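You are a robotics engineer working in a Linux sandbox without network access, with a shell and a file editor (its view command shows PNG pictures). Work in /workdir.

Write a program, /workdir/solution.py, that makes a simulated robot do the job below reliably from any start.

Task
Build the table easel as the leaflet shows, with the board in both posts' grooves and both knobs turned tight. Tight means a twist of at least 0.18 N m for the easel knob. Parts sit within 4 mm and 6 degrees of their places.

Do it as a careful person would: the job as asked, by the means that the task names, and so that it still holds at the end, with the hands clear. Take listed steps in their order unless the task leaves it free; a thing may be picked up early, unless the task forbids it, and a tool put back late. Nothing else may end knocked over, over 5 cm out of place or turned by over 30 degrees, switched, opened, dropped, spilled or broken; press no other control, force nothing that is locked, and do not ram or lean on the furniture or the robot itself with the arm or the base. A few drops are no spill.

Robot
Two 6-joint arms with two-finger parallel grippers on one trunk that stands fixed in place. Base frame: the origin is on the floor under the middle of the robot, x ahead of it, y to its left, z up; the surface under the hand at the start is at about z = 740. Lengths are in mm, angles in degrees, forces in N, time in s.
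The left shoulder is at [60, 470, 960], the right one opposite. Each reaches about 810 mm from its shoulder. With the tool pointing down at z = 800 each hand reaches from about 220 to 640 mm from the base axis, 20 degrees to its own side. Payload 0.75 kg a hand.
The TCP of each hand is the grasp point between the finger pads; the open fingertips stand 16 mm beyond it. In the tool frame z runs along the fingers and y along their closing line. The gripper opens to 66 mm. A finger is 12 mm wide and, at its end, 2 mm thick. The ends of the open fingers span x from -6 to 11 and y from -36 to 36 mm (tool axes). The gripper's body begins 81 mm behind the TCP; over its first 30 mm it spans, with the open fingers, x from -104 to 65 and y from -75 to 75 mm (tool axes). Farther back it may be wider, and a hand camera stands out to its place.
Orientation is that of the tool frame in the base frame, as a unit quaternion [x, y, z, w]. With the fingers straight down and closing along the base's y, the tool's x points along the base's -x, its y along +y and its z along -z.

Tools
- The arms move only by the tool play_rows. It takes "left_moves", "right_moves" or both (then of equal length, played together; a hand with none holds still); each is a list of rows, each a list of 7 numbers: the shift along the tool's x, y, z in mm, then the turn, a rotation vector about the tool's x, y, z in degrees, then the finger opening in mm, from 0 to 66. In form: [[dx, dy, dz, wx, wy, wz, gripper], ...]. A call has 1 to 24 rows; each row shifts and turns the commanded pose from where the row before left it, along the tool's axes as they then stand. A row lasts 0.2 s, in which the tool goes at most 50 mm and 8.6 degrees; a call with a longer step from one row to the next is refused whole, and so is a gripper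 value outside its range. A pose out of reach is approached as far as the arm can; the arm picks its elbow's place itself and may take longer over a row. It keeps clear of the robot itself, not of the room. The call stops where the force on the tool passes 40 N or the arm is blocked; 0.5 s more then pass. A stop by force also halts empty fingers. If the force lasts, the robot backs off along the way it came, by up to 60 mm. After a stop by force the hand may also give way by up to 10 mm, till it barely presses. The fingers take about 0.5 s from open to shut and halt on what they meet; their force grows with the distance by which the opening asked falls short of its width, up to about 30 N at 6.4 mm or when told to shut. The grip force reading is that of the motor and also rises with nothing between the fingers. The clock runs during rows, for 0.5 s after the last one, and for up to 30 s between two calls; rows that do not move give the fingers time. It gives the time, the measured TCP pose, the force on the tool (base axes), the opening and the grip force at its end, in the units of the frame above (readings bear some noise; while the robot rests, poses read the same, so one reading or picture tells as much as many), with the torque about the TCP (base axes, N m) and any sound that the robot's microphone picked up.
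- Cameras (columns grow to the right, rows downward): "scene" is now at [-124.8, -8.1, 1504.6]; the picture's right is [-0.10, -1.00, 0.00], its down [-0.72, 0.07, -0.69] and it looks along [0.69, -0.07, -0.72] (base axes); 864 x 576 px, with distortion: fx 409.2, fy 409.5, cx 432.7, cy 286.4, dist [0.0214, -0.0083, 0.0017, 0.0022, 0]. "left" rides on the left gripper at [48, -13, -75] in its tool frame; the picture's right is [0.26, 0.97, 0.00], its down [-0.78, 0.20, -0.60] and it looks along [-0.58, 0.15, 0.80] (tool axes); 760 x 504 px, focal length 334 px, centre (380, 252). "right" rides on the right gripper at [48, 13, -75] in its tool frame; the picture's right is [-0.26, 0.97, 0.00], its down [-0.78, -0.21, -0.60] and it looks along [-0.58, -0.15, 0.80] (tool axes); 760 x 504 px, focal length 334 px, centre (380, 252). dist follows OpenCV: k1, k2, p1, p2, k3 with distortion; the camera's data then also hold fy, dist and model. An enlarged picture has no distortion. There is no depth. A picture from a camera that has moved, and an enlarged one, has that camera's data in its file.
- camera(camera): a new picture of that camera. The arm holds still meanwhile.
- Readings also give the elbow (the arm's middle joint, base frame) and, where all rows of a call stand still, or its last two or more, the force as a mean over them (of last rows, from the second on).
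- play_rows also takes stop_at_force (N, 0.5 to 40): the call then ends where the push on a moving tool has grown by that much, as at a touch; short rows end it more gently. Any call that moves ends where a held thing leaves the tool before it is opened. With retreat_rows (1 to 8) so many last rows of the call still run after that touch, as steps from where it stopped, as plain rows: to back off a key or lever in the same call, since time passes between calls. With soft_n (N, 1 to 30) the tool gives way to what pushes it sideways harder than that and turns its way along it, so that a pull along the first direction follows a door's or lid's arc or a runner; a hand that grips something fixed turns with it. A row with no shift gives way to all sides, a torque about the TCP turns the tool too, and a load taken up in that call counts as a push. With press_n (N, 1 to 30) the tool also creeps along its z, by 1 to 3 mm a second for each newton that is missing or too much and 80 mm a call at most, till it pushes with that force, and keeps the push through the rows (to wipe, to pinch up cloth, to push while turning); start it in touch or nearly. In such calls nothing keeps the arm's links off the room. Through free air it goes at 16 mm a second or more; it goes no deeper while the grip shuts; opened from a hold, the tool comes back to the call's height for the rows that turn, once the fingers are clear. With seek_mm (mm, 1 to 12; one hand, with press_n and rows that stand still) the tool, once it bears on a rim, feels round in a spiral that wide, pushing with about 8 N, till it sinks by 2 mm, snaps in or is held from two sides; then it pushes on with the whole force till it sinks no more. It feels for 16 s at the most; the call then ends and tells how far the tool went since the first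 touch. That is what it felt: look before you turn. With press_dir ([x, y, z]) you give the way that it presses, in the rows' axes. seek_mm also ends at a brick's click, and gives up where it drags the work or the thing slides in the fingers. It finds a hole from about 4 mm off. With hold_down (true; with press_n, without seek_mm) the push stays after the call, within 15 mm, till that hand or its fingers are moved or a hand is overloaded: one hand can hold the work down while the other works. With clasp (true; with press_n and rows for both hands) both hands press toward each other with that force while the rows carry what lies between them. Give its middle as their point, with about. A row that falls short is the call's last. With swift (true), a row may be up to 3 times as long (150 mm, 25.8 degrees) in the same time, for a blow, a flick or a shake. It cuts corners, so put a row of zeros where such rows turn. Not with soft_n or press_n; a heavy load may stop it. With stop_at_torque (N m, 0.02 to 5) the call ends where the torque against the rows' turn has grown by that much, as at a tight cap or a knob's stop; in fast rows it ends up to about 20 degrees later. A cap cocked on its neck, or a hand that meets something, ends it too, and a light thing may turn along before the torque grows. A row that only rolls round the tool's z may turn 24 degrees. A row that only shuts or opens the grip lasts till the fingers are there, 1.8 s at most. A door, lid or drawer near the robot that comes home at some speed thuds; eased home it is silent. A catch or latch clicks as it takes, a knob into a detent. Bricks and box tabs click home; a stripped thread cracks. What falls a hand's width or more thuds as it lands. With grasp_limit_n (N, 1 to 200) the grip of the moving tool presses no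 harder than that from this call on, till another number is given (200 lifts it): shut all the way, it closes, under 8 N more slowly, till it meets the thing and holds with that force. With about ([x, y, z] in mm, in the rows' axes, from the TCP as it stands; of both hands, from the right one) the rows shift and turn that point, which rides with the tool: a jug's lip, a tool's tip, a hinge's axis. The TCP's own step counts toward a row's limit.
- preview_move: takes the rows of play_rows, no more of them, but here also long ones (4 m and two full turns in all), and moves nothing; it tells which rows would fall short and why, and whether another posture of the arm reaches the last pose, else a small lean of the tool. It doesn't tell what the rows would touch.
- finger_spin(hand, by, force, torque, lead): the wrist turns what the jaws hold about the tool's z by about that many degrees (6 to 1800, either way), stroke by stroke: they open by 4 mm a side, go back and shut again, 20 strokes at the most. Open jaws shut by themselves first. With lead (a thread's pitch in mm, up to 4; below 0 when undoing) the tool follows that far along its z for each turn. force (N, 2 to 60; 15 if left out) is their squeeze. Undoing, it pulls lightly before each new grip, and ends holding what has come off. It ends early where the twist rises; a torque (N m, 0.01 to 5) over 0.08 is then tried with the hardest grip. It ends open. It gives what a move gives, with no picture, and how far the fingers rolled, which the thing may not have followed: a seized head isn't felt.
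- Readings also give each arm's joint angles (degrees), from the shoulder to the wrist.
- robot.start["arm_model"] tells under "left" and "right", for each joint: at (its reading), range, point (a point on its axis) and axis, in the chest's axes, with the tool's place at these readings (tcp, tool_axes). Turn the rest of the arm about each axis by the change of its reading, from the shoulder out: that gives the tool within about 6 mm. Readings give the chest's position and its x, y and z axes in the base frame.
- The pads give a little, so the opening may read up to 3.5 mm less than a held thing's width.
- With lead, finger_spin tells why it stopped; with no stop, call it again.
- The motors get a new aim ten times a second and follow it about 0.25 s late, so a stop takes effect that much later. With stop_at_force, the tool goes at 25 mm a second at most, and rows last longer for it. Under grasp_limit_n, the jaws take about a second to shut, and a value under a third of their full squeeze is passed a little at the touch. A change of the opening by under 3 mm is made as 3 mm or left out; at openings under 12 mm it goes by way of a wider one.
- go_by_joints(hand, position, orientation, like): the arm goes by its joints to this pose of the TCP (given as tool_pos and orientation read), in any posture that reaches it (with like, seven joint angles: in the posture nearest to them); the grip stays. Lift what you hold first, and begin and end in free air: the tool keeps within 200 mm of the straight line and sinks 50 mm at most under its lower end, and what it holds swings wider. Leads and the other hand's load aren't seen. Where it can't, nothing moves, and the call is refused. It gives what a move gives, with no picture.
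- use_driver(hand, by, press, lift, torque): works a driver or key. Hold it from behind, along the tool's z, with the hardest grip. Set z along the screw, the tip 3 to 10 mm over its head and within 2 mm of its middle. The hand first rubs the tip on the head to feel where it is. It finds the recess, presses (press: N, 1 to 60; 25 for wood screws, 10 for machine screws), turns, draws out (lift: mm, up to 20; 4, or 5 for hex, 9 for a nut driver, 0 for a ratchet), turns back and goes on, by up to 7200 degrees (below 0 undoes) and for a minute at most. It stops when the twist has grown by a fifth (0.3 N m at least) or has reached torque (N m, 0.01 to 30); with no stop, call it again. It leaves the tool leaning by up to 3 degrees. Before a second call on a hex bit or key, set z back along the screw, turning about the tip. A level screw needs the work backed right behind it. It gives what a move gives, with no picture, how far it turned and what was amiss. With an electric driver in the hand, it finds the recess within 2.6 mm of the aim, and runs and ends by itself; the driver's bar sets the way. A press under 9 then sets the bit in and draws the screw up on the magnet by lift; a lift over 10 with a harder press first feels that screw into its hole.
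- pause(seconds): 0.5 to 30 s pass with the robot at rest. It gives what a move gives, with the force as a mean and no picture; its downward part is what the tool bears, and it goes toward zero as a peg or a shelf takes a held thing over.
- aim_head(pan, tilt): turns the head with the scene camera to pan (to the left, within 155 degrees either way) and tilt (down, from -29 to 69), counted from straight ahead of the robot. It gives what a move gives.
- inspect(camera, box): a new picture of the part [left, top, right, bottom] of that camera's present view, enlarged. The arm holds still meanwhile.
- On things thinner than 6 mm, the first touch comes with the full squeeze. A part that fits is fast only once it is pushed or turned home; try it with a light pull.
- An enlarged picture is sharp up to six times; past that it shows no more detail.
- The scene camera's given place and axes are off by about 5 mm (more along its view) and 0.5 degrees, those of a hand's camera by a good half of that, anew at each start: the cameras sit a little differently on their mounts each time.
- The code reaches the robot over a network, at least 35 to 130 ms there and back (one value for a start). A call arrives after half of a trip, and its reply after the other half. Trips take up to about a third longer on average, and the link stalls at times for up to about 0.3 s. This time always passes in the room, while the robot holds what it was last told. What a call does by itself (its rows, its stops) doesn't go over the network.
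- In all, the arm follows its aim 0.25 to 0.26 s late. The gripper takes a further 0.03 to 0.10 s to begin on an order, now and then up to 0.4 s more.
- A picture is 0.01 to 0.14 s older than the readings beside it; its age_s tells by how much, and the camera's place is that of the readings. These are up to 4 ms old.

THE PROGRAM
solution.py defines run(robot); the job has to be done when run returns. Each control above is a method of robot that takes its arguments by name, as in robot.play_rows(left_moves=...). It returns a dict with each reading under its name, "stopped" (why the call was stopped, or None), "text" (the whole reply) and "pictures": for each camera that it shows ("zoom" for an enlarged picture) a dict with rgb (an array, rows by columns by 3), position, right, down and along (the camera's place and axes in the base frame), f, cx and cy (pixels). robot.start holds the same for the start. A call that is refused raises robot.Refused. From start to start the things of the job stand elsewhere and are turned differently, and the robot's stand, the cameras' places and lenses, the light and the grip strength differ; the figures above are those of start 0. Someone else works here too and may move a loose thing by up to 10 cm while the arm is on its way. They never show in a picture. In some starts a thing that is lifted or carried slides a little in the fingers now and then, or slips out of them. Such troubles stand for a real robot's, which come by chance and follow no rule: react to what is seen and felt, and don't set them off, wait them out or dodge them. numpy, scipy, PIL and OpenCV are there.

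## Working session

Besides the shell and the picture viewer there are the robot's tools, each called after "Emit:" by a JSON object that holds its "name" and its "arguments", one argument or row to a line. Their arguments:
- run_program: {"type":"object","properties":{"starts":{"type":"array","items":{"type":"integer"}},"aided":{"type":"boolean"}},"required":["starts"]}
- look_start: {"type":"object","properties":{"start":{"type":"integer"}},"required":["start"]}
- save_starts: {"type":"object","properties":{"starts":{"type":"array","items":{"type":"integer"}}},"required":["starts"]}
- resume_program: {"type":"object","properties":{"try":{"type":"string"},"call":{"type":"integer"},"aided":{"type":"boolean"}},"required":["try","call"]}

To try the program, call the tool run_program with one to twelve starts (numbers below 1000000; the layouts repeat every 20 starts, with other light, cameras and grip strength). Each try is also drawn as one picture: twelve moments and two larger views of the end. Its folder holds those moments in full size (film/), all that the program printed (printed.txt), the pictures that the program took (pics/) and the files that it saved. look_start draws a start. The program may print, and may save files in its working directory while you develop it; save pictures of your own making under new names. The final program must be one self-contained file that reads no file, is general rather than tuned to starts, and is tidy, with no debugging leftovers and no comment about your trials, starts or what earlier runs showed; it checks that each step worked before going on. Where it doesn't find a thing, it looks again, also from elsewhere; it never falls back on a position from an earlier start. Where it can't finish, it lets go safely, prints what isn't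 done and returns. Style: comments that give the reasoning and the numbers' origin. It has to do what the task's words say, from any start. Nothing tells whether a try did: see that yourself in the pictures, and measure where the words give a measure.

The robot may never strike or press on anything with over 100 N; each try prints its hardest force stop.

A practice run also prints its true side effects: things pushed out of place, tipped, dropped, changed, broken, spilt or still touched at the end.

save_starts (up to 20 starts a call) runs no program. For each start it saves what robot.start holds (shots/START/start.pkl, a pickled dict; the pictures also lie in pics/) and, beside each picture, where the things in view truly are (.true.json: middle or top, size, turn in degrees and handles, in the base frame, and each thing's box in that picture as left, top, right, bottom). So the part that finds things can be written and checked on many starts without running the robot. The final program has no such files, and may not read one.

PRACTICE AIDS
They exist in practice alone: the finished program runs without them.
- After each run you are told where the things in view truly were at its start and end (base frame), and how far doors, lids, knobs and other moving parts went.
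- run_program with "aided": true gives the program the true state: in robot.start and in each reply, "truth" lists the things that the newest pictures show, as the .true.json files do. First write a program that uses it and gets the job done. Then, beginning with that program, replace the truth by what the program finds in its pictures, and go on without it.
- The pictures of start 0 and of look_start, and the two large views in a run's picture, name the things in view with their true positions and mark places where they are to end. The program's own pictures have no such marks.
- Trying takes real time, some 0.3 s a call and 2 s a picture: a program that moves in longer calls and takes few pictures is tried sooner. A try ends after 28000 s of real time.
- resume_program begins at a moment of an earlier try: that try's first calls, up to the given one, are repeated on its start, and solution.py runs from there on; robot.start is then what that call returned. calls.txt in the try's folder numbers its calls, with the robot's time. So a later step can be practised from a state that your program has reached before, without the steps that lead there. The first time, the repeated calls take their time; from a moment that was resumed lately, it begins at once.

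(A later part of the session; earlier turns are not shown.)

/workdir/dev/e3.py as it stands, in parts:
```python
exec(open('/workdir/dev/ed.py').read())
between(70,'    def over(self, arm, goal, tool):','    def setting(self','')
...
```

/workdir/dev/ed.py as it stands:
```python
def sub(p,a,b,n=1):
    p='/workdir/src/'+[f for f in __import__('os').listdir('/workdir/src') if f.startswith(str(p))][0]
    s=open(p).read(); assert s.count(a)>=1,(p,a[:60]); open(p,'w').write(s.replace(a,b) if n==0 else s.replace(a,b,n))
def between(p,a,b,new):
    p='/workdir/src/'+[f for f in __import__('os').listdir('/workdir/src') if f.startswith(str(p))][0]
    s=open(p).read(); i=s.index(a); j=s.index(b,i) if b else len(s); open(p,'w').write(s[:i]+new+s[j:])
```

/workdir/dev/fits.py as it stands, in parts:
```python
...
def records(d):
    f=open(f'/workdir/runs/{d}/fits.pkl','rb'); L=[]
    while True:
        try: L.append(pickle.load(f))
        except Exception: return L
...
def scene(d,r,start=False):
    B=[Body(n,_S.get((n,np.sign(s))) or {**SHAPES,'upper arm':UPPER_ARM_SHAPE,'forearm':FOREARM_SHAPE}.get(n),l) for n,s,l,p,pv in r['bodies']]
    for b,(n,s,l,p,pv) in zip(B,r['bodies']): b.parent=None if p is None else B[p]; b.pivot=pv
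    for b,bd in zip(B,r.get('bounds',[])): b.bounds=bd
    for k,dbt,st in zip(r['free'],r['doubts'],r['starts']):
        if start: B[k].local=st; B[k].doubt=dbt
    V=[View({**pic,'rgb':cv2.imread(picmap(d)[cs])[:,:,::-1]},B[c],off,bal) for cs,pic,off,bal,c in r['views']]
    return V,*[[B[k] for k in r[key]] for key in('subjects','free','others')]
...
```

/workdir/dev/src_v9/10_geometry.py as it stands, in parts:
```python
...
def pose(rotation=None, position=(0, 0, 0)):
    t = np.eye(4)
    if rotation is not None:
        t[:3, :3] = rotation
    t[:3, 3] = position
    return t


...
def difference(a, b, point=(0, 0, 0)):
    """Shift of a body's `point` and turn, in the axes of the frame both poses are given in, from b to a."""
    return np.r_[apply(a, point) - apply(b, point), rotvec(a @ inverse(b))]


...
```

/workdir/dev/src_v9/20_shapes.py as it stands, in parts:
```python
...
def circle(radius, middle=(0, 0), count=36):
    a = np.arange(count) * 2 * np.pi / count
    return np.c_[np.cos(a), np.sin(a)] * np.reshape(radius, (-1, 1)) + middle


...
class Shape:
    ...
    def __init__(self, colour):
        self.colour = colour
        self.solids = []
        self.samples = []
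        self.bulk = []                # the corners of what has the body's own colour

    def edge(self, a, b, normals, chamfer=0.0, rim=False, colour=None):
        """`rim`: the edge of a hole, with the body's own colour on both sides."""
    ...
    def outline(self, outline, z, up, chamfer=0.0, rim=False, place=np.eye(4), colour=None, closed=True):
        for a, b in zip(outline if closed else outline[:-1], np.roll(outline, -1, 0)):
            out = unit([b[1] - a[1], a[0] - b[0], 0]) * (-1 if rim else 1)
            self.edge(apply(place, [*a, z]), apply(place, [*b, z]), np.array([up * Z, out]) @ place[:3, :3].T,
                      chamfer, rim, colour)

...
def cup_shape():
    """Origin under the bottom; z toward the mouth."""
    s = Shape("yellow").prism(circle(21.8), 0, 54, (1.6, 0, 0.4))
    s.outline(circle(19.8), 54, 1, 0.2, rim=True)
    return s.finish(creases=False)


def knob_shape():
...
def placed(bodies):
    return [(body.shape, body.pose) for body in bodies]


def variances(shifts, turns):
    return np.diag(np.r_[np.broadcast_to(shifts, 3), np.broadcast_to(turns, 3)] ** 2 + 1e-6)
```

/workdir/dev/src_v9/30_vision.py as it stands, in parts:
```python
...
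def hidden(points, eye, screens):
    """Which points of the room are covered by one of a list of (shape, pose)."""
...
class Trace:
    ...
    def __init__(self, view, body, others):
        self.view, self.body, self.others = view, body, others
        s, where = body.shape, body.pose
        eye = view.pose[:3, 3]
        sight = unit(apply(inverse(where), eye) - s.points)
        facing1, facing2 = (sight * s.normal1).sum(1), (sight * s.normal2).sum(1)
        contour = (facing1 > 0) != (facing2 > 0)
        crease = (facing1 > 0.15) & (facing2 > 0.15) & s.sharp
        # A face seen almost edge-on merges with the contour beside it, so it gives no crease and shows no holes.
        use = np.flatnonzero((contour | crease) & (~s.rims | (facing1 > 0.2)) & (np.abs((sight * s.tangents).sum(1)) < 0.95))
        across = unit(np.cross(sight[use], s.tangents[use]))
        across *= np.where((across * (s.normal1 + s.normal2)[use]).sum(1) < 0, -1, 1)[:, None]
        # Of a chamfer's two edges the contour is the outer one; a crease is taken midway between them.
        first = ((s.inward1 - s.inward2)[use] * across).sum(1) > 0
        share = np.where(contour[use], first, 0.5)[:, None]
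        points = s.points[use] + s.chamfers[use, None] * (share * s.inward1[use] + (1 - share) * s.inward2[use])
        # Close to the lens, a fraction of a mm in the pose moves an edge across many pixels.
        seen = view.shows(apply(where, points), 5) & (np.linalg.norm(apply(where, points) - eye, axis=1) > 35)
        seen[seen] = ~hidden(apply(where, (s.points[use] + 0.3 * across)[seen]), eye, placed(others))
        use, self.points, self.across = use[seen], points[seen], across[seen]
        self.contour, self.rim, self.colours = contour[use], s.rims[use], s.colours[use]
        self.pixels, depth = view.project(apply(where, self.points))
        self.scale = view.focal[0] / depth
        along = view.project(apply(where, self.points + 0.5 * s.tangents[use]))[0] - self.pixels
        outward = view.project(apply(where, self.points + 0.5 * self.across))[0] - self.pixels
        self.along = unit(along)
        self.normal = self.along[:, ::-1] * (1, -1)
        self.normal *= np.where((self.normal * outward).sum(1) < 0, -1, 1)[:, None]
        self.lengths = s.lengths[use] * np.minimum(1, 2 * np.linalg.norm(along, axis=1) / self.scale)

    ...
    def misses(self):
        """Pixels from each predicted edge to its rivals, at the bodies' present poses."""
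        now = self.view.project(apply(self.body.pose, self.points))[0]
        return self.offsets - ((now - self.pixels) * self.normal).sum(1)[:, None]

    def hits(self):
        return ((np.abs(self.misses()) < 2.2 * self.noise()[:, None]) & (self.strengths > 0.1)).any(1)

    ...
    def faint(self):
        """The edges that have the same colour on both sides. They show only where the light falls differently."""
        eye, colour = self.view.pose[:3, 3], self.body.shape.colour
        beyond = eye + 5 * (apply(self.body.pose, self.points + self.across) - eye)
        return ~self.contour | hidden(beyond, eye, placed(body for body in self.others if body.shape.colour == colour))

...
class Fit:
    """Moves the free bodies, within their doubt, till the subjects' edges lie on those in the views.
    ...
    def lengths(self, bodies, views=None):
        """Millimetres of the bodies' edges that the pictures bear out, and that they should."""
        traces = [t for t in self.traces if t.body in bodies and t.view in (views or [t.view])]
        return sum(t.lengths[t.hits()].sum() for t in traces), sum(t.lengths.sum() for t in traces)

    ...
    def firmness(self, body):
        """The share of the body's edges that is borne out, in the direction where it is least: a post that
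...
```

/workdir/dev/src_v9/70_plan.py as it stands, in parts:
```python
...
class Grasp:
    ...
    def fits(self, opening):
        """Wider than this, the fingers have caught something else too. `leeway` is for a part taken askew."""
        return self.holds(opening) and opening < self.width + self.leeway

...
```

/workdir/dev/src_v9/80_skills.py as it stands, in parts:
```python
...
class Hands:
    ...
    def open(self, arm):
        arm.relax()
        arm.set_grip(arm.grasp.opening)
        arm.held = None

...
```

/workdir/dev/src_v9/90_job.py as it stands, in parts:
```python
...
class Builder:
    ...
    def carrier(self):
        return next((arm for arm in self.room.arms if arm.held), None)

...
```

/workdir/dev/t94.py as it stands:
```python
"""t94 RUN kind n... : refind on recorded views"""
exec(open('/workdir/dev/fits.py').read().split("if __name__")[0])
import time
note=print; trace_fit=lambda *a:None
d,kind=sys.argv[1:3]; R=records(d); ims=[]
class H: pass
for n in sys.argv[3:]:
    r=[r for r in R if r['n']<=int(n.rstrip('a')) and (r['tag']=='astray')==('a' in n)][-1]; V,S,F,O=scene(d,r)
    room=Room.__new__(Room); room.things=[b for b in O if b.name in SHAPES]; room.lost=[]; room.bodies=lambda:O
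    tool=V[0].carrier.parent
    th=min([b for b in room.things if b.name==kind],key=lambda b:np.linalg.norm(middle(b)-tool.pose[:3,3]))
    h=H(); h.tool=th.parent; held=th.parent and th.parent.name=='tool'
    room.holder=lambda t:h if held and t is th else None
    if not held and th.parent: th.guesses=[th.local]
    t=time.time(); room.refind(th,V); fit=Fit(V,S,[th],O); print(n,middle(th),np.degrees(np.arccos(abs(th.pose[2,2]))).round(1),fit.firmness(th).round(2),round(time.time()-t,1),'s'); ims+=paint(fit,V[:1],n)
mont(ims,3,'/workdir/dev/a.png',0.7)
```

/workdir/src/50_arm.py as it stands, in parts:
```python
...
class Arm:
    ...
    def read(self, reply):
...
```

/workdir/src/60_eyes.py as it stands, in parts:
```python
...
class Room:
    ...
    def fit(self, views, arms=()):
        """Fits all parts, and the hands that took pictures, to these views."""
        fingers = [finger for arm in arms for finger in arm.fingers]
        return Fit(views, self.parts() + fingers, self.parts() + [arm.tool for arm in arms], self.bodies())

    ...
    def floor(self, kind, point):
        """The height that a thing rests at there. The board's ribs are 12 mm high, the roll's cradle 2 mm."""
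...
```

View /workdir/dev/a.png

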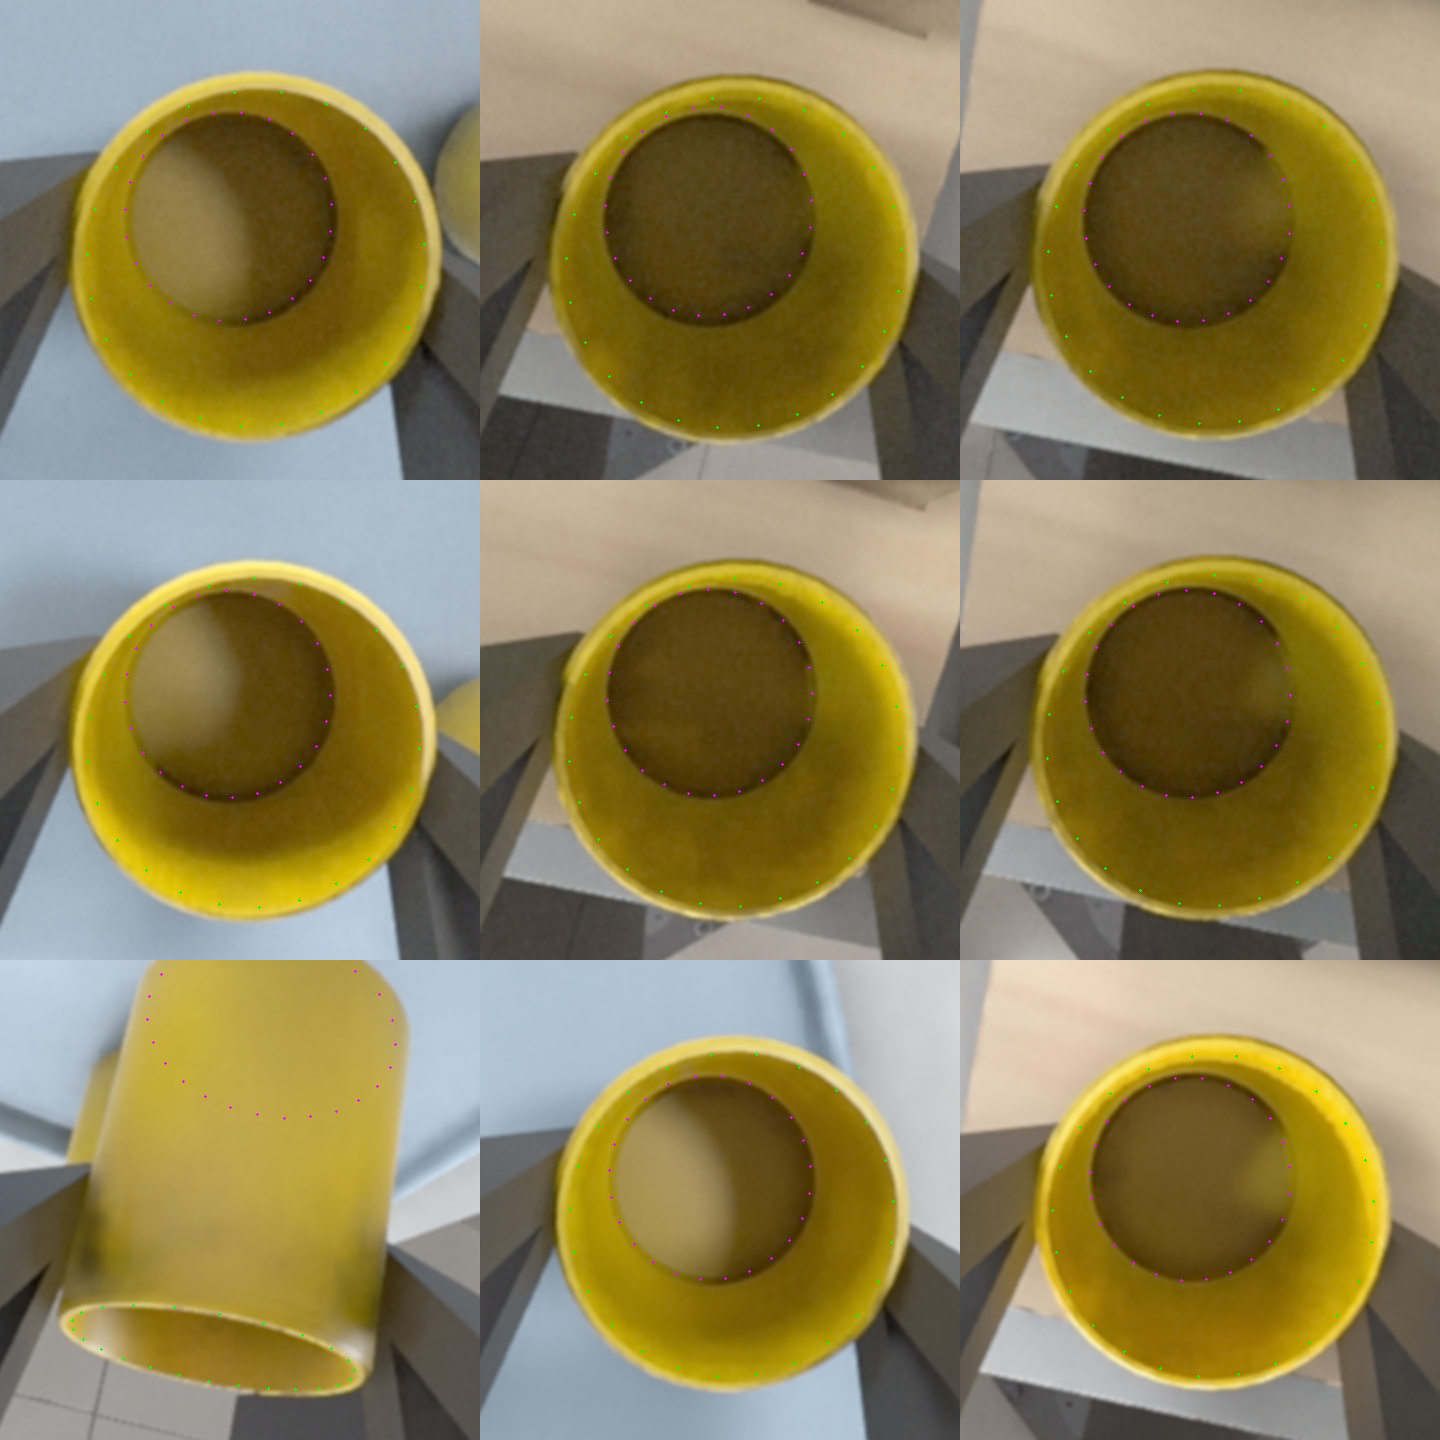

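```bash
cd /workdir; cat > /tmp/e5.py <<'E'
exec(open('/workdir/dev/ed.py').read())
sub(20,'''        self.bulk = []                # the corners of what has the body's own colour
''','''        self.bulk = []                # the corners of what has the body's own colour
        self.mouth = -np.inf, 0       # height and radius of an opening through which rims below it are seen
''')
sub(20,'''    """Origin under the bottom; z toward the mouth."""''','''    """Origin under the bottom; z toward the mouth. Seen along its axis, only the floor's edge tells how it leans."""''')
sub(20,'''    s.outline(circle(19.8), 54, 1, 0.2, rim=True)
''','''    s.outline(circle(19.8), 54, 1, 0.2, rim=True)
    s.outline(circle(20), 3, 1, rim=True)
    s.mouth = 54, 19.8
''')
sub(30,'''        # A face seen almost edge-on merges with the contour beside it, so it gives no crease and shows no holes.
        use = np.flatnonzero((contour | crease) & (~s.rims | (facing1 > 0.2)) & (np.abs((sight * s.tangents).sum(1)) < 0.95))
''','''        # What lies inside shows if its line of sight leaves by the mouth, and is looked for behind other things from there.
        sunk = s.rims & (s.points[:, 2] < s.mouth[0] - 1) & (facing1 > 0.2)
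        outlets = s.points.copy()
        outlets[sunk] += sight[sunk] * (s.mouth[0] + 0.5 - s.points[sunk, 2:]) / sight[sunk, 2:]
        shown = np.where(sunk, np.hypot(*outlets.T[:2]) < s.mouth[1] - 1, contour | crease)
        # A face seen almost edge-on merges with the contour beside it, so it gives no crease and shows no holes.
        use = np.flatnonzero(shown & (~s.rims | (facing1 > 0.2)) & (np.abs((sight * s.tangents).sum(1)) < 0.95))
''')
sub(30,"(s.points[use] + 0.3 * across)[seen]","(outlets[use] + 0.3 * across)[seen]")
E
python3 /tmp/e5.py; cat > dev/t100.py <<'E'
exec(open('/workdir/dev/fits.py').read().split("if __name__")[0])
note=lambda *a:None
out=[]
for d in ['030_start%d'%i for i in (340,341,343,344,346,348,349,350,354)]+['029_start334']:
    R=records(d); prev=None
    for r in R:
        if r['tag'] or not r['views'] or r['n']>1000: continue
        B=r['bodies']
        if not any(b[0]=='cup' and b[3] is not None and B[b[3]][0]=='tool' for b in B): continue
        V,S,F,O=scene(d,r); cup=[b for b in S if b.name=='cup' and b.parent and b.parent.name=='tool'][0]
        if not V[0].carrier.parent: continue
        old=cup.local; cup.doubt=variances((1.5,.5,1.5),(.6,3,.3)); fit=Fit(V,[cup],[cup],O)
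        t=[t for t in fit.traces if t.view is V[0]][0]; fl=t.points[:,2]<4; fl&=t.rim
        if fl.sum()<20: continue
        m=t.misses(); m=m[np.arange(len(m)),np.abs(m+99*(t.strengths<0.1)).argmin(1)]/t.scale; h=t.hits()
        dd=difference(cup.local,old,(0,0,0))
        out.append((np.median(m[fl&h]),h[fl].mean(),np.median(m[~fl&h]),fit.firmness(cup),*dd[:3],dd[4]))
        if d[:3]=='029' or np.abs(dd[:3]).max()>2 or h[fl].mean()<0.6: print(d,r['n'],np.round(out[-1],2),'tilt',np.degrees(np.arccos(cup.pose[2,2])).round(1))
out=np.array(out); print(len(out),np.median(out,0),out.std(0))
E
OMP_NUM_THREADS=1 python3 -u dev/t100.py
```

```text
030_start340 767 [-0.23  1.    0.11  0.99  2.    0.31  0.35  2.26] tilt 1.6
030_start340 770 [-0.24  1.    0.06  0.97  2.5   0.25  0.35  2.79] tilt 2.6
030_start343 821 [-0.06  1.   -0.06  0.91  4.62  0.34 -0.45  4.85] tilt 4.6
030_start344 753 [-0.05  0.34 -0.16  0.88  0.89 -0.25  0.24  1.03] tilt 1.9
029_start334 800 [-0.37  1.    0.04  0.99 -0.17  0.14 -0.06 -0.21] tilt 1.1
029_start334 807 [-0.28  1.    0.12  0.79  0.95  0.01  0.02  1.13] tilt 0.7
029_start334 810 [-0.25  1.    0.07  0.98  1.21  0.1   0.01  1.3 ] tilt 1.8
029_start334 821 [-0.26  1.    0.07  0.98  1.21  0.02  0.04  1.37] tilt 1.1
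029_start334 824 [-0.26  1.    0.05  0.96  1.41  0.04  0.02  1.46] tilt 1.5
029_start334 834 [-0.25  1.    0.07  0.94  1.5   0.06  0.02  1.63] tilt 1.2
029_start334 838 [-0.25  1.    0.03  0.95  1.45 -0.02 -0.05  1.52] tilt 1.1
029_start334 843 [-0.28  1.    0.11  0.99  0.65 -0.11 -0.11  0.66] tilt 0.3
029_start334 846 [-0.21  1.    0.03  0.94  0.87 -0.06 -0.1   0.88] tilt 1.1
029_start334 857 [-0.3   1.    0.09  1.    0.82 -0.07  0.14  1.  ] tilt 0.9
029_start334 860 [-0.26  1.    0.06  0.97  1.07 -0.03  0.02  1.18] tilt 1.2
029_start334 871 [-0.24  1.    0.09  0.99  0.92 -0.17 -0.01  1.01] tilt 0.4
029_start334 874 [-0.27  1.    0.09  0.97  1.08 -0.03  0.1   1.26] tilt 1.1
029_start334 884 [-0.25  1.    0.07  0.97  1.05 -0.13 -0.06  1.15] tilt 1.0
029_start334 887 [-0.25  1.    0.08  0.96  1.12 -0.08 -0.08  1.17] tilt 1.3
029_start334 898 [-0.3   1.    0.11  1.    0.77 -0.15  0.21  1.04] tilt 2.0
029_start334 901 [-0.24  1.    0.09  0.96  0.93 -0.13 -0.14  0.99] tilt 1.4
029_start334 912 [-0.3   1.    0.15  1.    0.56 -0.12 -0.01  0.76] tilt 2.3
029_start334 915 [-0.27  1.    0.11  0.93  0.69 -0.02  0.06  0.81] tilt 1.2
029_start334 921 [-0.29  1.    0.11  1.    0.57 -0.07  0.1   0.71] tilt 1.2
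029_start334 924 [-0.27  1.    0.13  0.8   0.89 -0.09  0.01  0.97] tilt 1.5
029_start334 932 [-0.28  1.    0.15  0.99  0.81 -0.08  0.19  1.02] tilt 1.5
029_start334 935 [-0.3   1.    0.13  0.89  0.83 -0.01  0.23  1.05] tilt 1.3
029_start334 945 [-0.3   1.    0.18  1.    0.75 -0.11  0.14  0.97] tilt 1.8
029_start334 958 [-0.22  1.    0.05  0.96  1.36 -0.09  0.01  1.52] tilt 0.8
029_start334 961 [-0.21  1.    0.06  0.97  1.02 -0.07  0.06  1.17] tilt 1.7
029_start334 972 [-0.23  1.    0.05  0.97 -0.8  -0.25 -0.96 -1.23] tilt 0.8
029_start334 975 [-0.21  1.    0.04  0.95 -0.87 -0.18 -0.8  -1.26] tilt 1.6
029_start334 985 [-0.06  0.39 -0.08  0.85 -3.79 -0.83 -0.53 -4.15] tilt 5.0
029_start334 988 [-0.08  0.31 -0.02  0.75  0.22 -0.39 -4.99 -3.85] tilt 4.4
029_start334 992 [ 0.11  0.47 -0.01  0.57 -0.68  0.84 -0.32 -1.47] tilt 2.0
029_start334 996 [-0.07  0.47 -0.03  0.54 -0.11  0.82 -1.1  -1.67] tilt 3.1
029_start334 999 [ 0.05  0.46  0.01  0.62 -0.53  0.3  -0.56 -0.98] tilt 2.4
112 [-0.24  1.    0.03  0.97 -0.05  0.22 -0.13 -0.19] [0.07 0.14 0.06 0.08 1.05 0.27 0.58 1.34]
```

```bash
cd /workdir; cat > /tmp/e6.py <<'E'
exec(open('/workdir/dev/ed.py').read())
sub(20,"s.outline(circle(20), 3, 1, rim=True)","s.outline(circle(20.2), 3, 1, rim=True)")
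sub(30,"self.contour, self.rim, self.colours = contour[use], s.rims[use], s.colours[use]","self.contour, self.rim, self.sunk, self.colours = contour[use], s.rims[use], sunk[use], s.colours[use]")
sub(30,'''        return ~self.contour | hidden(beyond, eye, placed(body for body in self.others if body.shape.colour == colour))''',
'''        alike = placed(body for body in self.others if body.shape.colour == colour)
        return (~self.contour | hidden(beyond, eye, alike)) & ~self.sunk''')
sub(30,'''They show only where the light falls differently."""''','''They show only where the light falls differently,
        as it always does on a cup's floor."""''')
E
python3 /tmp/e6.py; OMP_NUM_THREADS=1 python3 -u dev/t94.py 029_start334 cup 975 985 988 992 996 1006a; cat > dev/t101.py <<'E'
exec(open('/workdir/dev/fits.py').read().split("if __name__")[0])
note=lambda *a:None
import collections
out=collections.defaultdict(list)
for d in ['030_start%d'%i for i in (340,341,343,344,346,347,348,349,350,354)]:
    R=[r for r in records(d) if not r['tag']]
    for r in R[-22:]+R[5:14]:
        V,S,F,O=scene(d,r); cups=[b for b in S if b.name=='cup']
        for c in cups: c.doubt=variances(0.7,0.7)
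        fit=Fit(V,cups,cups,O)
        for c in cups:
            if fit.lengths([c])[1]>60:
                k=('held' if c.parent and c.parent.name=='tool' else 'seated' if c.parent else 'loose','hand' if V[0].carrier.parent else 'head')
                fl=sum(t.lengths[t.sunk].sum() for t in fit.traces if t.body is c); fh=sum(t.lengths[t.sunk&t.hits()].sum() for t in fit.traces if t.body is c)
                out[k].append((fit.firmness(c),fl,fh))
for k,v in out.items(): v=np.array(v); print(k,len(v),np.percentile(v[:,0],[0,5,25,50]),v[:,1].mean().round(),v[:,2].mean().round())
E
OMP_NUM_THREADS=1 python3 -u dev/t101.py
```

```text
   refind cup True [-0.29  0.1   0.2   0.24 -1.5   0.16]  1.0
975 [275.5  -79.93 797.25] 1.8 0.99 1.4 s
   refind cup True [-0.67 -0.56 -0.91  2.61 -6.19  1.25]  0.98
985 [277.74 -84.69 795.89] 7.7 0.95 1.4 s
   refind cup True [  1.72   0.15  -5.29   3.42 -12.03   1.89]  1.0
988 [278.46 -85.94 794.57] 13.2 1.0 1.4 s
   refind cup True [  6.09   0.99  -9.78   2.57 -18.78   1.68]  0.93
992 [280.2  -86.52 795.  ] 18.5 0.99 1.3 s
   refind cup True [  8.12   0.43 -12.48   0.35 -19.11   0.24]  0.96
996 [282.53 -87.3  793.63] 20.0 0.88 1.3 s
   refind cup True [ -1.87  -5.63  19.07 -32.01   7.16  -1.31] free 0.9
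1006a [287.48 -87.85 790.59] 32.8 0.9 2.3 s
('loose', 'head') 53 [0.75 0.87 0.92 0.94] 0.0 0.0
('loose', 'hand') 110 [0.68 0.86 0.93 0.95] 40.0 36.0
('held', 'hand') 102 [0.58 0.87 0.95 0.99] 98.0 94.0
('seated', 'hand') 57 [0.71 0.73 0.87 0.95] 52.0 48.0
('seated', 'head') 71 [0.66 0.7  0.74 0.8 ] 26.0 21.0
```

```bash
cd /workdir && ls && ls src dev | head -150 && wc -l src/* && cat dev/build.sh && cat dev/final.py
```

```text
dev
pics
runs
shots
solution.py
src
start0
dev:
a.png
all0.png
all1.png
b.png
before.png
brief.py
build.sh
cal.pkl
chk.py
ck.py
col.py
d_board.png
d_cup.png
d_knob.png
d_post.png
d_rail.png
d_roll.png
d_tray.png
dims.py
draw.py
e1.py
e2.py
e3.py
e4.py
e5.py
e6.py
e7.py
e8.py
e9.py
ed.py
final.py
final_out.py
fits.py
goals.py
ims.pkl
kn.py
lay.py
lean.py
lib.py
logger.py
mont.py
nud.pkl
nudges.npy
o1.txt
o2.txt
r2.py
rect.py
src_v0
src_v1
src_v2
src_v3
src_v4
src_v5
src_v6
src_v7
src_v8
src_v8b
src_v9
t1.py
t10.py
t100.py
t101.py
t11.py
t12.py
t13.py
t14.py
t15.py
t16.py
t17.py
t18.py
t19.py
t2.py
t20.py
t21.py
t22.py
t23.py
t24.py
t25.py
t26.py
t27.py
t28.py
t29.py
t3.py
t30.py
t31.py
t32.py
t33.py
t34.py
t35.py
t4.py
t40.py
t41.py
t42.py
t43.py
t44.py
t45.py
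t46.py
t47.py
t48.py
t49.py
t5.py
t50.py
t51.py
t52.py
t53.py
t54.py
t55.py
t56.py
t57.py
t58.py
t59.py
t6.py
t60.py
t61.py
t62.py
t63.py
t64.py
t65.py
t66.py
t67.py
t68.py
t7.py
t70.py
t71.py
t72.py
t73.py
t74.py
t75.py
t76.py
t77.py
t8.py
t80.py
t81.py
t82.py
t83.py
t84.py
t85.py
t86.py
t9.py
t90.py
t91.py
t92.py
t93.py
t94.py
t95.py
t96.py
t97.py
t98.py
t99.py
    97 src/10_geometry.py
   313 src/20_shapes.py
   357 src/30_vision.py
    61 src/40_kinematics.py
   270 src/50_arm.py
   482 src/60_eyes.py
   562 src/70_plan.py
   452 src/80_skills.py
   334 src/90_job.py
  2928 total
#!/bin/bash
# build.sh [experiment file or -] [checkpoint file]
cd /workdir
{ cat src/[0-9]*.py; [ -n "$1" ] && [ "$1" != - ] && cat $1
  if [ -n "$2" ]; then echo "_CK='$(base64 -w0 $2)'"; echo "_N0=$(basename $2 .pkl | sed 's/ck0*//')"; else echo "_CK=None;_N0=0"; fi
  cat dev/logger.py; } > solution.py
python3 -c "import runpy; runpy.run_path('solution.py')"
"""final.py [out]: the source without its development lines"""
import ast,glob,sys
src=''.join(open(f).read() for f in sorted(glob.glob('/workdir/src/[0-9]*.py')))
lines=src.split('\n'); drop=set()
for n in ast.walk(ast.parse(src)):
    if isinstance(n,ast.Expr) and isinstance(n.value,ast.Call) and getattr(n.value.func,'id','') in('note','trace_fit','checkpoint'):
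        drop|=set(range(n.lineno-1,n.end_lineno))
out='\n'.join(l for k,l in enumerate(lines) if k not in drop)
import re
out=re.sub(r'\n{4,}','\n\n\n',out).rstrip('\n')+'\n'
t=ast.parse(out)
names={n.id for n in ast.walk(t) if isinstance(n,ast.Name) and isinstance(n.ctx,ast.Load)}|{n.attr for n in ast.walk(t) if isinstance(n,ast.Attribute) and isinstance(n.ctx,ast.Load)}
defs={n.name for n in ast.walk(t) if isinstance(n,(ast.FunctionDef,ast.ClassDef))}|{n.id for n in ast.walk(t) if isinstance(n,ast.Name) and isinstance(n.ctx,ast.Store)}|{n.attr for n in ast.walk(t) if isinstance(n,ast.Attribute) and isinstance(n.ctx,ast.Store)}|{a.arg for n in ast.walk(t) if isinstance(n,ast.arguments) for a in n.args+[n.vararg] if a}
import builtins
imports={(a.asname or a.name) for n in ast.walk(t) if isinstance(n,(ast.Import,ast.ImportFrom)) for a in n.names}
print('unused',defs-names-{'run','_','__init__','__len__'},imports-names)
print('undefined',{n.id for n in ast.walk(t) if isinstance(n,ast.Name)}-defs-imports-set(dir(builtins))-{n.name for n in ast.walk(t) if isinstance(n,ast.ExceptHandler)})
print('lines',out.count('\n'),'longest',max(map(len,out.split('\n'))))
open(sys.argv[1] if len(sys.argv)>1 else '/workdir/dev/final_out.py','w').write(out)
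```

```bash
cd /workdir && cp -r src dev/src_v10 && dev/build.sh - && python3 dev/final.py && cat src/10_geometry.py src/20_shapes.py
```

```text
unused set() set()
undefined {'pace'}
lines 2889 longest 136
import contextlib
import functools
import itertools
import time
from collections import Counter, namedtuple

import cv2
import numpy as np
from scipy.linalg import block_diag
from scipy.spatial import ConvexHull
from scipy.spatial.transform import Rotation

# ---------------------------------------------------------------------------
# Geometry. Poses are 4 x 4 matrices, lengths mm, angles degrees.
# ---------------------------------------------------------------------------

X, Y, Z = np.eye(3)


def unit(v):
    v = np.asarray(v, float)
    return v / (np.linalg.norm(v, axis=-1, keepdims=True) + 1e-12)


def pose(rotation=None, position=(0, 0, 0)):
    t = np.eye(4)
    if rotation is not None:
        t[:3, :3] = rotation
    t[:3, 3] = position
    return t


def shift(x=0.0, y=0.0, z=0.0):
    return pose(None, (x, y, z))


def turn(axis, angle, about=(0, 0, 0)):
    """The motion that turns by `angle` round `axis` through the point `about`."""
    r = cv2.Rodrigues(unit(axis) * np.radians(angle))[0]
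    return pose(r, np.asarray(about, float) - r @ about)


def frame(z, x, position=(0, 0, 0)):
    """The pose with this z axis whose x axis lies nearest to `x`."""
    z = unit(z)
    x = unit(np.asarray(x, float) - z * np.dot(x, z))
    return pose(np.c_[x, np.cross(z, x), z], position)


def inverse(t):
    return pose(t[:3, :3].T, -t[:3, :3].T @ t[:3, 3])


def apply(t, points):
    return np.asarray(points, float) @ t[:3, :3].T + t[:3, 3]


def rotvec(t):
    return np.degrees(Rotation.from_matrix(t[:3, :3]).as_rotvec())


def twist(step, about=(0, 0, 0)):
    """The motion that turns by the rotation vector step[3:] round `about`, then shifts by step[:3]."""
    return shift(*step[:3]) @ turn(step[3:], np.linalg.norm(step[3:]), about)


def difference(a, b, point=(0, 0, 0)):
    """Shift of a body's `point` and turn, in the axes of the frame both poses are given in, from b to a."""
    return np.r_[apply(a, point) - apply(b, point), rotvec(a @ inverse(b))]


def gap(a, b, point=(0, 0, 0)):
    """Distance and angle between two poses."""
    d = difference(a, b, point)
    return np.linalg.norm(d[:3]), np.linalg.norm(d[3:])


def blend(a, b, share, point=(0, 0, 0)):
    """The pose on the way from a to b along which the body's `point` goes straight."""
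    return twist(difference(b, a, point) * share, apply(a, point)) @ a


def heading(v):
    return np.degrees(np.arctan2(v[1], v[0]))


def angle_between(a, b):
    return np.degrees(np.arccos(np.clip(unit(a) @ unit(b), -1, 1)))


def wrap(angle, period=360):
    return (angle + period / 2) % period - period / 2


def ramp(v, zero, one):
    return np.clip((v - zero) / (one - zero), 0, 1)


# ---------------------------------------------------------------------------
# Shapes. Outer sizes are the kit's; holes, grooves and chamfers were measured in
# enlarged pictures of the parts and of the gripper.
# ---------------------------------------------------------------------------

TABLE = 740.0                 # the surface under the hands
TRAY_FLOOR = TABLE + 4
BASE_TOP = TABLE + 30
POST_X, FORK_X, CUP_X = 100.0, 92.0, 82.0    # the base's holes, either side of its middle
FORK_Y, CUP_Y = 54.0, -53.0
SOCKET_DEPTH = 22.0           # of all the holes in the base
POST_LENGTH, STUD_LENGTH = 180.0, 22.0
NOTCH_FLOOR = 50.0            # above the fork's foot
BOARD_WIDTH, BOARD_HEIGHT = 189.0, 156.0
RAIL_THICKNESS = 12.0
KNOB_HEIGHT, KNOB_GRIP = 21.0, 13.0      # the pads bear on the middle of its head
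THREAD_LENGTH = 6.0           # a knob drops onto its stud till it is this far over the rail; M6, so 1 mm a turn
FINGER_TIP = 16.0             # beyond the TCP
PINCH = np.array([3.5, 0, 10])    # the middle of the pads' ends, in the tool's axes: that is where they bear


def rectangle(width, depth, radius=0.0, middle=(0, 0)):
    points = []
    for k, corner in enumerate(((1, 1), (-1, 1), (-1, -1), (1, -1))):
        for a in np.radians(90 * k + (np.linspace(0, 90, 5) if radius else np.zeros(1))):
            points.append(np.multiply(corner, (width / 2 - radius, depth / 2 - radius))
                          + radius * np.array([np.cos(a), np.sin(a)]))
    return np.array(points) + middle


def circle(radius, middle=(0, 0), count=36):
    a = np.arange(count) * 2 * np.pi / count
    return np.c_[np.cos(a), np.sin(a)] * np.reshape(radius, (-1, 1)) + middle


def extrude(outline, *heights):
    return np.array([(x, y, z) for z in heights for x, y in outline], float)


def cuboid(xs, ys, zs):
    return np.array(list(itertools.product(xs, ys, zs)), float)


class Solid:
    """A convex piece of a body: it hides what lies behind it and is in the way of the hands."""

    def __init__(self, points):
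        hull = ConvexHull(points)
        self.corners = np.asarray(points, float)[hull.vertices]
        self.planes = np.unique(np.round(hull.equations, 3), axis=0)
        self.middle = (self.corners.min(0) + self.corners.max(0)) / 2
        self.radius = np.linalg.norm(self.corners - self.middle, axis=1).max()

    def skin(self, spacing=9.0):
        """Points along the edges: two convex solids that meet have an edge of one inside the other."""
        on_face = np.abs(self.corners @ self.planes[:, :3].T + self.planes[:, 3]) < 0.2
        points = [self.corners]
        for i, j in zip(*np.nonzero(np.triu(on_face.astype(int) @ on_face.T >= 2, 1))):
            count = int(np.linalg.norm(self.corners[i] - self.corners[j]) / spacing)
            points.append(np.linspace(self.corners[i], self.corners[j], count + 2)[1:-1])
        points = np.vstack(points)
        return points[np.unique(np.round(points / (spacing / 2)), axis=0, return_index=True)[1]]

    def distance(self, points):
        """Distance to the farthest face plane: exact in front of a face, too small near a corner."""
        return (points @ self.planes[:, :3].T + self.planes[:, 3]).max(-1)

    def hides(self, points, eye):
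        start = points @ self.planes[:, :3].T + self.planes[:, 3] + 0.25
        rate = unit(eye - points) @ self.planes[:, :3].T
        reach = -start / np.where(np.abs(rate) < 1e-9, 1e-9, rate)
        enter = np.where(rate < 0, reach, 0).max(1)
        leave = np.where(rate >= 0, reach, np.inf).min(1)
        return np.minimum(leave, np.linalg.norm(eye - points, axis=1)) > np.maximum(enter, 0) + 0.1


class Shape:
    """Points along a body's edges, each with the two faces that meet there, and its solids."""
    SPACING = 2.0

    def __init__(self, colour):
        self.colour = colour
        self.solids = []
        self.samples = []
        self.bulk = []                # the corners of what has the body's own colour
        self.mouth = -np.inf, 0       # height and radius of an opening through which rims below it are seen

    def edge(self, a, b, normals, chamfer=0.0, rim=False, colour=None):
        """`rim`: the edge of a hole, with the body's own colour on both sides."""
        length = np.linalg.norm(b - a)
        count = max(1, round(length / self.SPACING))
        n1, n2 = unit(normals)
        inward1, inward2 = unit(n1 * (n1 @ n2) - n2), unit(n2 * (n1 @ n2) - n1)
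        for share in (np.arange(count) + 0.5) / count:
            self.samples.append((a + (b - a) * share, unit(b - a), n1, n2, inward1, inward2, chamfer,
                                 rim, n1 @ n2 < 0.6, length / count, colour or self.colour))

    def outline(self, outline, z, up, chamfer=0.0, rim=False, place=np.eye(4), colour=None, closed=True):
        for a, b in zip(outline if closed else outline[:-1], np.roll(outline, -1, 0)):
            out = unit([b[1] - a[1], a[0] - b[0], 0]) * (-1 if rim else 1)
            self.edge(apply(place, [*a, z]), apply(place, [*b, z]), np.array([up * Z, out]) @ place[:3, :3].T,
                      chamfer, rim, colour)

    def prism(self, outline, low, high, chamfers=(0, 0, 0), place=np.eye(4), pieces=None, ends=(1, 1), colour=None):
        """An anticlockwise outline drawn out along z; chamfers at its foot, sides and top."""
        for wanted, z, up, chamfer in zip(ends, (low, high), (-1, 1), chamfers[::2]):
            if wanted:
                self.outline(outline, z, up, chamfer, place=place, colour=colour)
        for before, point, after in zip(np.roll(outline, 1, 0), outline, np.roll(outline, -1, 0)):
            u, v = point - before, after - point
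            if u[0] * v[1] - u[1] * v[0] > 1e-6:
                normals = np.array([[u[1], -u[0], 0], [v[1], -v[0], 0]]) @ place[:3, :3].T
                self.edge(apply(place, [*point, low + chamfers[0]]), apply(place, [*point, high - chamfers[2]]),
                          normals, chamfers[1], colour=colour)
        for piece in pieces or [outline]:
            self.solids.append(Solid(apply(place, extrude(piece, low, high))))
            if colour is None:
                self.bulk += list(self.solids[-1].corners)
        return self

    def finish(self, creases=True):
        """`creases`: whether an edge shows where both its faces are in view."""
        if self.samples:
            (self.points, self.tangents, self.normal1, self.normal2, self.inward1, self.inward2, self.chamfers,
             self.rims, self.sharp, self.lengths, self.colours) = map(np.array, zip(*self.samples))
            self.sharp &= creases
        self.corners = np.vstack([s.corners for s in self.solids])
        self.bulk = np.array(self.bulk or self.corners)
        self.middle = (self.bulk.min(0) + self.bulk.max(0)) / 2
        self.radius = np.linalg.norm(self.corners - self.middle, axis=1).max()
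        self.skin = np.vstack([s.skin() for s in self.solids])
        return self


UPRIGHT = turn(X, 90)         # stands an outline drawn in x and y up in x and z


def base_shape():
    """Origin in the middle of the top; x along it, y toward the forks."""
    s = Shape("wood").prism(rectangle(250, 172, 10), -30, 0, (1, 0, 1))
    for side in (-1, 1):
        for hole in (rectangle(23, 23, 0, (side * POST_X, 0)), rectangle(13, 35, 0, (side * FORK_X, FORK_Y)),
                     circle(22.7, (side * CUP_X, CUP_Y))):
            s.outline(hole, 0, 1, 0.1, rim=True)
    return s.finish()


def fork_shape():
    """Origin under the foot; x across the prongs, z toward them."""
    half = np.array([(17, 0), (17, 63), (13, 68), (8, 68), (5.7, 62), (5.7, 52.5), (3, NOTCH_FLOOR)])
    prong = np.array([(5.7, 50), (17, 50), (17, 63), (13, 68), (8, 68), (5.7, 62)])
    pieces = [rectangle(34, 50, 0, (0, 25)), prong, prong * (-1, 1)]
    return Shape("blue").prism(np.r_[half, half[::-1] * (-1, 1)], -6, 6, (0.8, 0.8, 0.8), UPRIGHT, pieces).finish()


def post_shape():
    """Origin under the foot; z toward the stud, the groove on the +x face."""
    s = Shape("wood")
    cheek = rectangle(6, 8.5, 0, (8, 6.75))
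    s.prism(rectangle(22, 22), 0, POST_LENGTH, (0.5, 0.35, 0.5), pieces=[rectangle(16, 22, 0, (-3, 0)), cheek, cheek * (1, -1)])
    for side in (-1, 1):
        s.edge(np.array([11, 2.5 * side, 1.5]), np.array([11, 2.5 * side, POST_LENGTH]), [X, -side * Y], rim=True)
    s.outline(rectangle(6, 5, 0, (8, 0)), POST_LENGTH, 1, rim=True, closed=False)
    s.prism(circle(2.9, count=16), POST_LENGTH, POST_LENGTH + STUD_LENGTH, (0, 0, 1.0), ends=(0, 1), colour="any")
    return s.finish()


def board_shape():
    """Origin in the middle; x along the long edges, y through it."""
    return Shape("green").prism(rectangle(BOARD_WIDTH, BOARD_HEIGHT, 4), -2, 2, (0.9, 0, 0.9), UPRIGHT).finish(creases=False)


def rail_shape():
    """Origin in the middle; x along it, z along its holes."""
    s = Shape("wood").prism(rectangle(232, 24, 6.5), -6, 6, (0.8, 0, 0.8))
    for side, up in itertools.product((-1, 1), (-1, 1)):
        s.outline(circle(3.45, (side * POST_X, 0), 16), 6 * up, up, 0.6, rim=True)
    return s.finish()


def roll_shape():
    """Origin in the middle; z along the axle."""
    s = Shape("white").prism(circle(20.9), -80, 80, (0.5, 0, 0.5))
    s.prism(circle(5, count=20), 80, 105.6, (0, 0, 0.8), ends=(0, 1), colour="wood")
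    s.prism(circle(5, count=20), -105.6, -80, (0.8, 0, 0), ends=(1, 0), colour="wood")
    return s.finish()


def cup_shape():
    """Origin under the bottom; z toward the mouth. Seen along its axis, only the floor's edge tells how it leans."""
    s = Shape("yellow").prism(circle(21.8), 0, 54, (1.6, 0, 0.4))
    s.outline(circle(19.8), 54, 1, 0.2, rim=True)
    s.outline(circle(20.2), 3, 1, rim=True)
    s.mouth = 54, 19.8
    return s.finish(creases=False)


def knob_shape():
    """Origin under the hub; z toward the head, a lobe on x."""
    s = Shape("red").prism(circle(15.75 + np.cos(np.arange(48) * np.pi / 4), count=48), 7, KNOB_HEIGHT, (0.3, 0, 0.7))
    return s.prism(circle(10, count=24), 0, 7, (0.5, 0, 0), ends=(1, 0)).finish(creases=False)


def tray_shape():
    """Origin under the middle; x along the longer sides."""
    rims = [rectangle(330, 6, 0, (0, s * 137)) for s in (-1, 1)] + [rectangle(6, 280, 0, (s * 162, 0)) for s in (-1, 1)]
    s = Shape("tray").prism(rectangle(330, 280, 14), 0, 16, (3.5, 0, 6), pieces=rims)
    s.solids.append(Solid(extrude(rectangle(330, 280), 0, TRAY_FLOOR - TABLE)))
    return s.finish(creases=False)


def block_shape(*pieces):
    """A body that is only in the way and isn't looked for."""
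    s = Shape(None)
    s.solids = [Solid(p) for p in pieces]
    return s.finish()


def finger_shape(side):
    """In the tool's axes, from the inner face at the tip. The faces part toward the root."""
    def section(xs, ys, z):
        return np.array([(xs[0], ys[0], z), (xs[0], ys[1], z), (xs[1], ys[1], z), (xs[1], ys[0], z)]) * (1, side, 1)

    tip, neck = section((-1.5, 8.5), (0, 1.8), FINGER_TIP), section((-11.7, 14.7), (2.7, 14.5), -14)
    knee, root = section((-30, 28), (8, 28), -45), section((-22, 22), (8, 28), -79)
    s = Shape("black")
    normals = [unit(np.cross(tip[(k + 1) % 4] - tip[k], neck[k] - tip[k])) for k in range(4)]
    normals = [n * np.sign(n @ (tip[k] - np.r_[tip, neck].mean(0))) for k, n in enumerate(normals)]
    for k in range(4):
        s.edge(tip[k], tip[(k + 1) % 4], [normals[k], Z])
        s.edge(tip[k], neck[k], [normals[k], normals[k - 1]])
    s.solids = [Solid(np.r_[tip, neck]), Solid(np.r_[neck, knee, root])]
    return s.finish(creases=False)


def palm_shape(side):
    """The fingers' slide, their motor, a bracket, the camera and the wrist, in the tool's axes."""
    return block_shape(cuboid((-38, 33), (-75, 75), (-104, -79)), cuboid((-38, 15), (-22, 22), (-140, -104)),
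                       cuboid((-114, -37), (-24, 24), (-144, -102)),
                       cuboid((41, 66), (-13 * side - 14, -13 * side + 14), (-98, -76)),
                       cuboid((-30, 30), (-30, 30), (-215, -140)))


UPPER_ARM_SHAPE = block_shape(cuboid((-35, 35), (-45, 45), (0, 270)), cuboid((-30, 95), (-55, 55), (260, 340)))
FOREARM_SHAPE = block_shape(cuboid((0, 190), (-22, 22), (-22, 22)), cuboid((190, 320), (-38, 38), (-26, 26)))
SHAPES = dict(base=base_shape(), fork=fork_shape(), post=post_shape(), board=board_shape(), rail=rail_shape(),
              roll=roll_shape(), cup=cup_shape(), knob=knob_shape(), tray=tray_shape())


class Body:
    """A shape at a pose, given in its parent's frame (the room's if it has none).

    `doubt` is the covariance of that pose at the next look: of the shift of the `pivot` and of the
    turn, along the parent's axes. After a look it goes back to `play`. `bounds` holds a pose and the
    least and greatest shifts and turns from it that the body's floor or `seat` allows. `ties` lists
    its holes that are on a stud, each as (point, post, point of the post)."""

    def __init__(self, name, shape=None, local=None, parent=None):
        self.name, self.shape, self.parent = name, shape, parent
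        self.local = np.eye(4) if local is None else local
        self.bounds = self.seat = None
        self.ties, self.flat = [], True
        self.guesses = []             # other poses that it may have taken since it was last seen
        self.allow(0, 0)

    @property
    def pose(self):
        return self.local if self.parent is None else self.parent.pose @ self.local

    @pose.setter
    def pose(self, value):
        self.local = value if self.parent is None else inverse(self.parent.pose) @ value

    def attach(self, parent):
        where = self.pose
        self.parent, self.bounds, self.seat, self.ties = parent, None, None, []
        self.pose = where

    def lineage(self):
        return [self] + (self.parent.lineage() if self.parent else [])

    def allow(self, shifts, turns, pivot=(0, 0, 0)):
        self.play = self.doubt = variances(shifts, turns)
        self.pivot = np.asarray(pivot, float)

    def loosen(self, shifts, turns):
        self.doubt = self.play + variances(shifts, turns)

    def lay(self, flat=True):
        """A loose thing may shift and turn in the plane. Its height is only as sure as the pictures are;
        less so if it doesn't lie `flat` on a known floor."""
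        self.attach(None)
        self.flat, ease = flat, 1 if flat else 6
        self.allow((0.7, 0.7, 0.25 * ease), (0.1 * ease, 0.1 * ease, 0.5 if self.name != "knob" else 3), self.shape.middle)
        height, tilt = (0.7, 0.3) if self.name == "base" else (1.2, 0.7)
        slack = ease * np.array([np.inf, np.inf, height, tilt, tilt, np.inf])
        self.bounds = self.local, -slack, slack

    def confine(self):
        """Without this, a pose would wander off in the directions that the pictures show poorly."""
        if self.bounds:
            anchor, low, high = self.bounds
            step = np.clip(difference(self.local, anchor, self.pivot), low, high)
            self.local = twist(step, apply(anchor, self.pivot)) @ anchor


def placed(bodies):
    return [(body.shape, body.pose) for body in bodies]


def variances(shifts, turns):
    return np.diag(np.r_[np.broadcast_to(shifts, 3), np.broadcast_to(turns, 3)] ** 2 + 1e-6)
```

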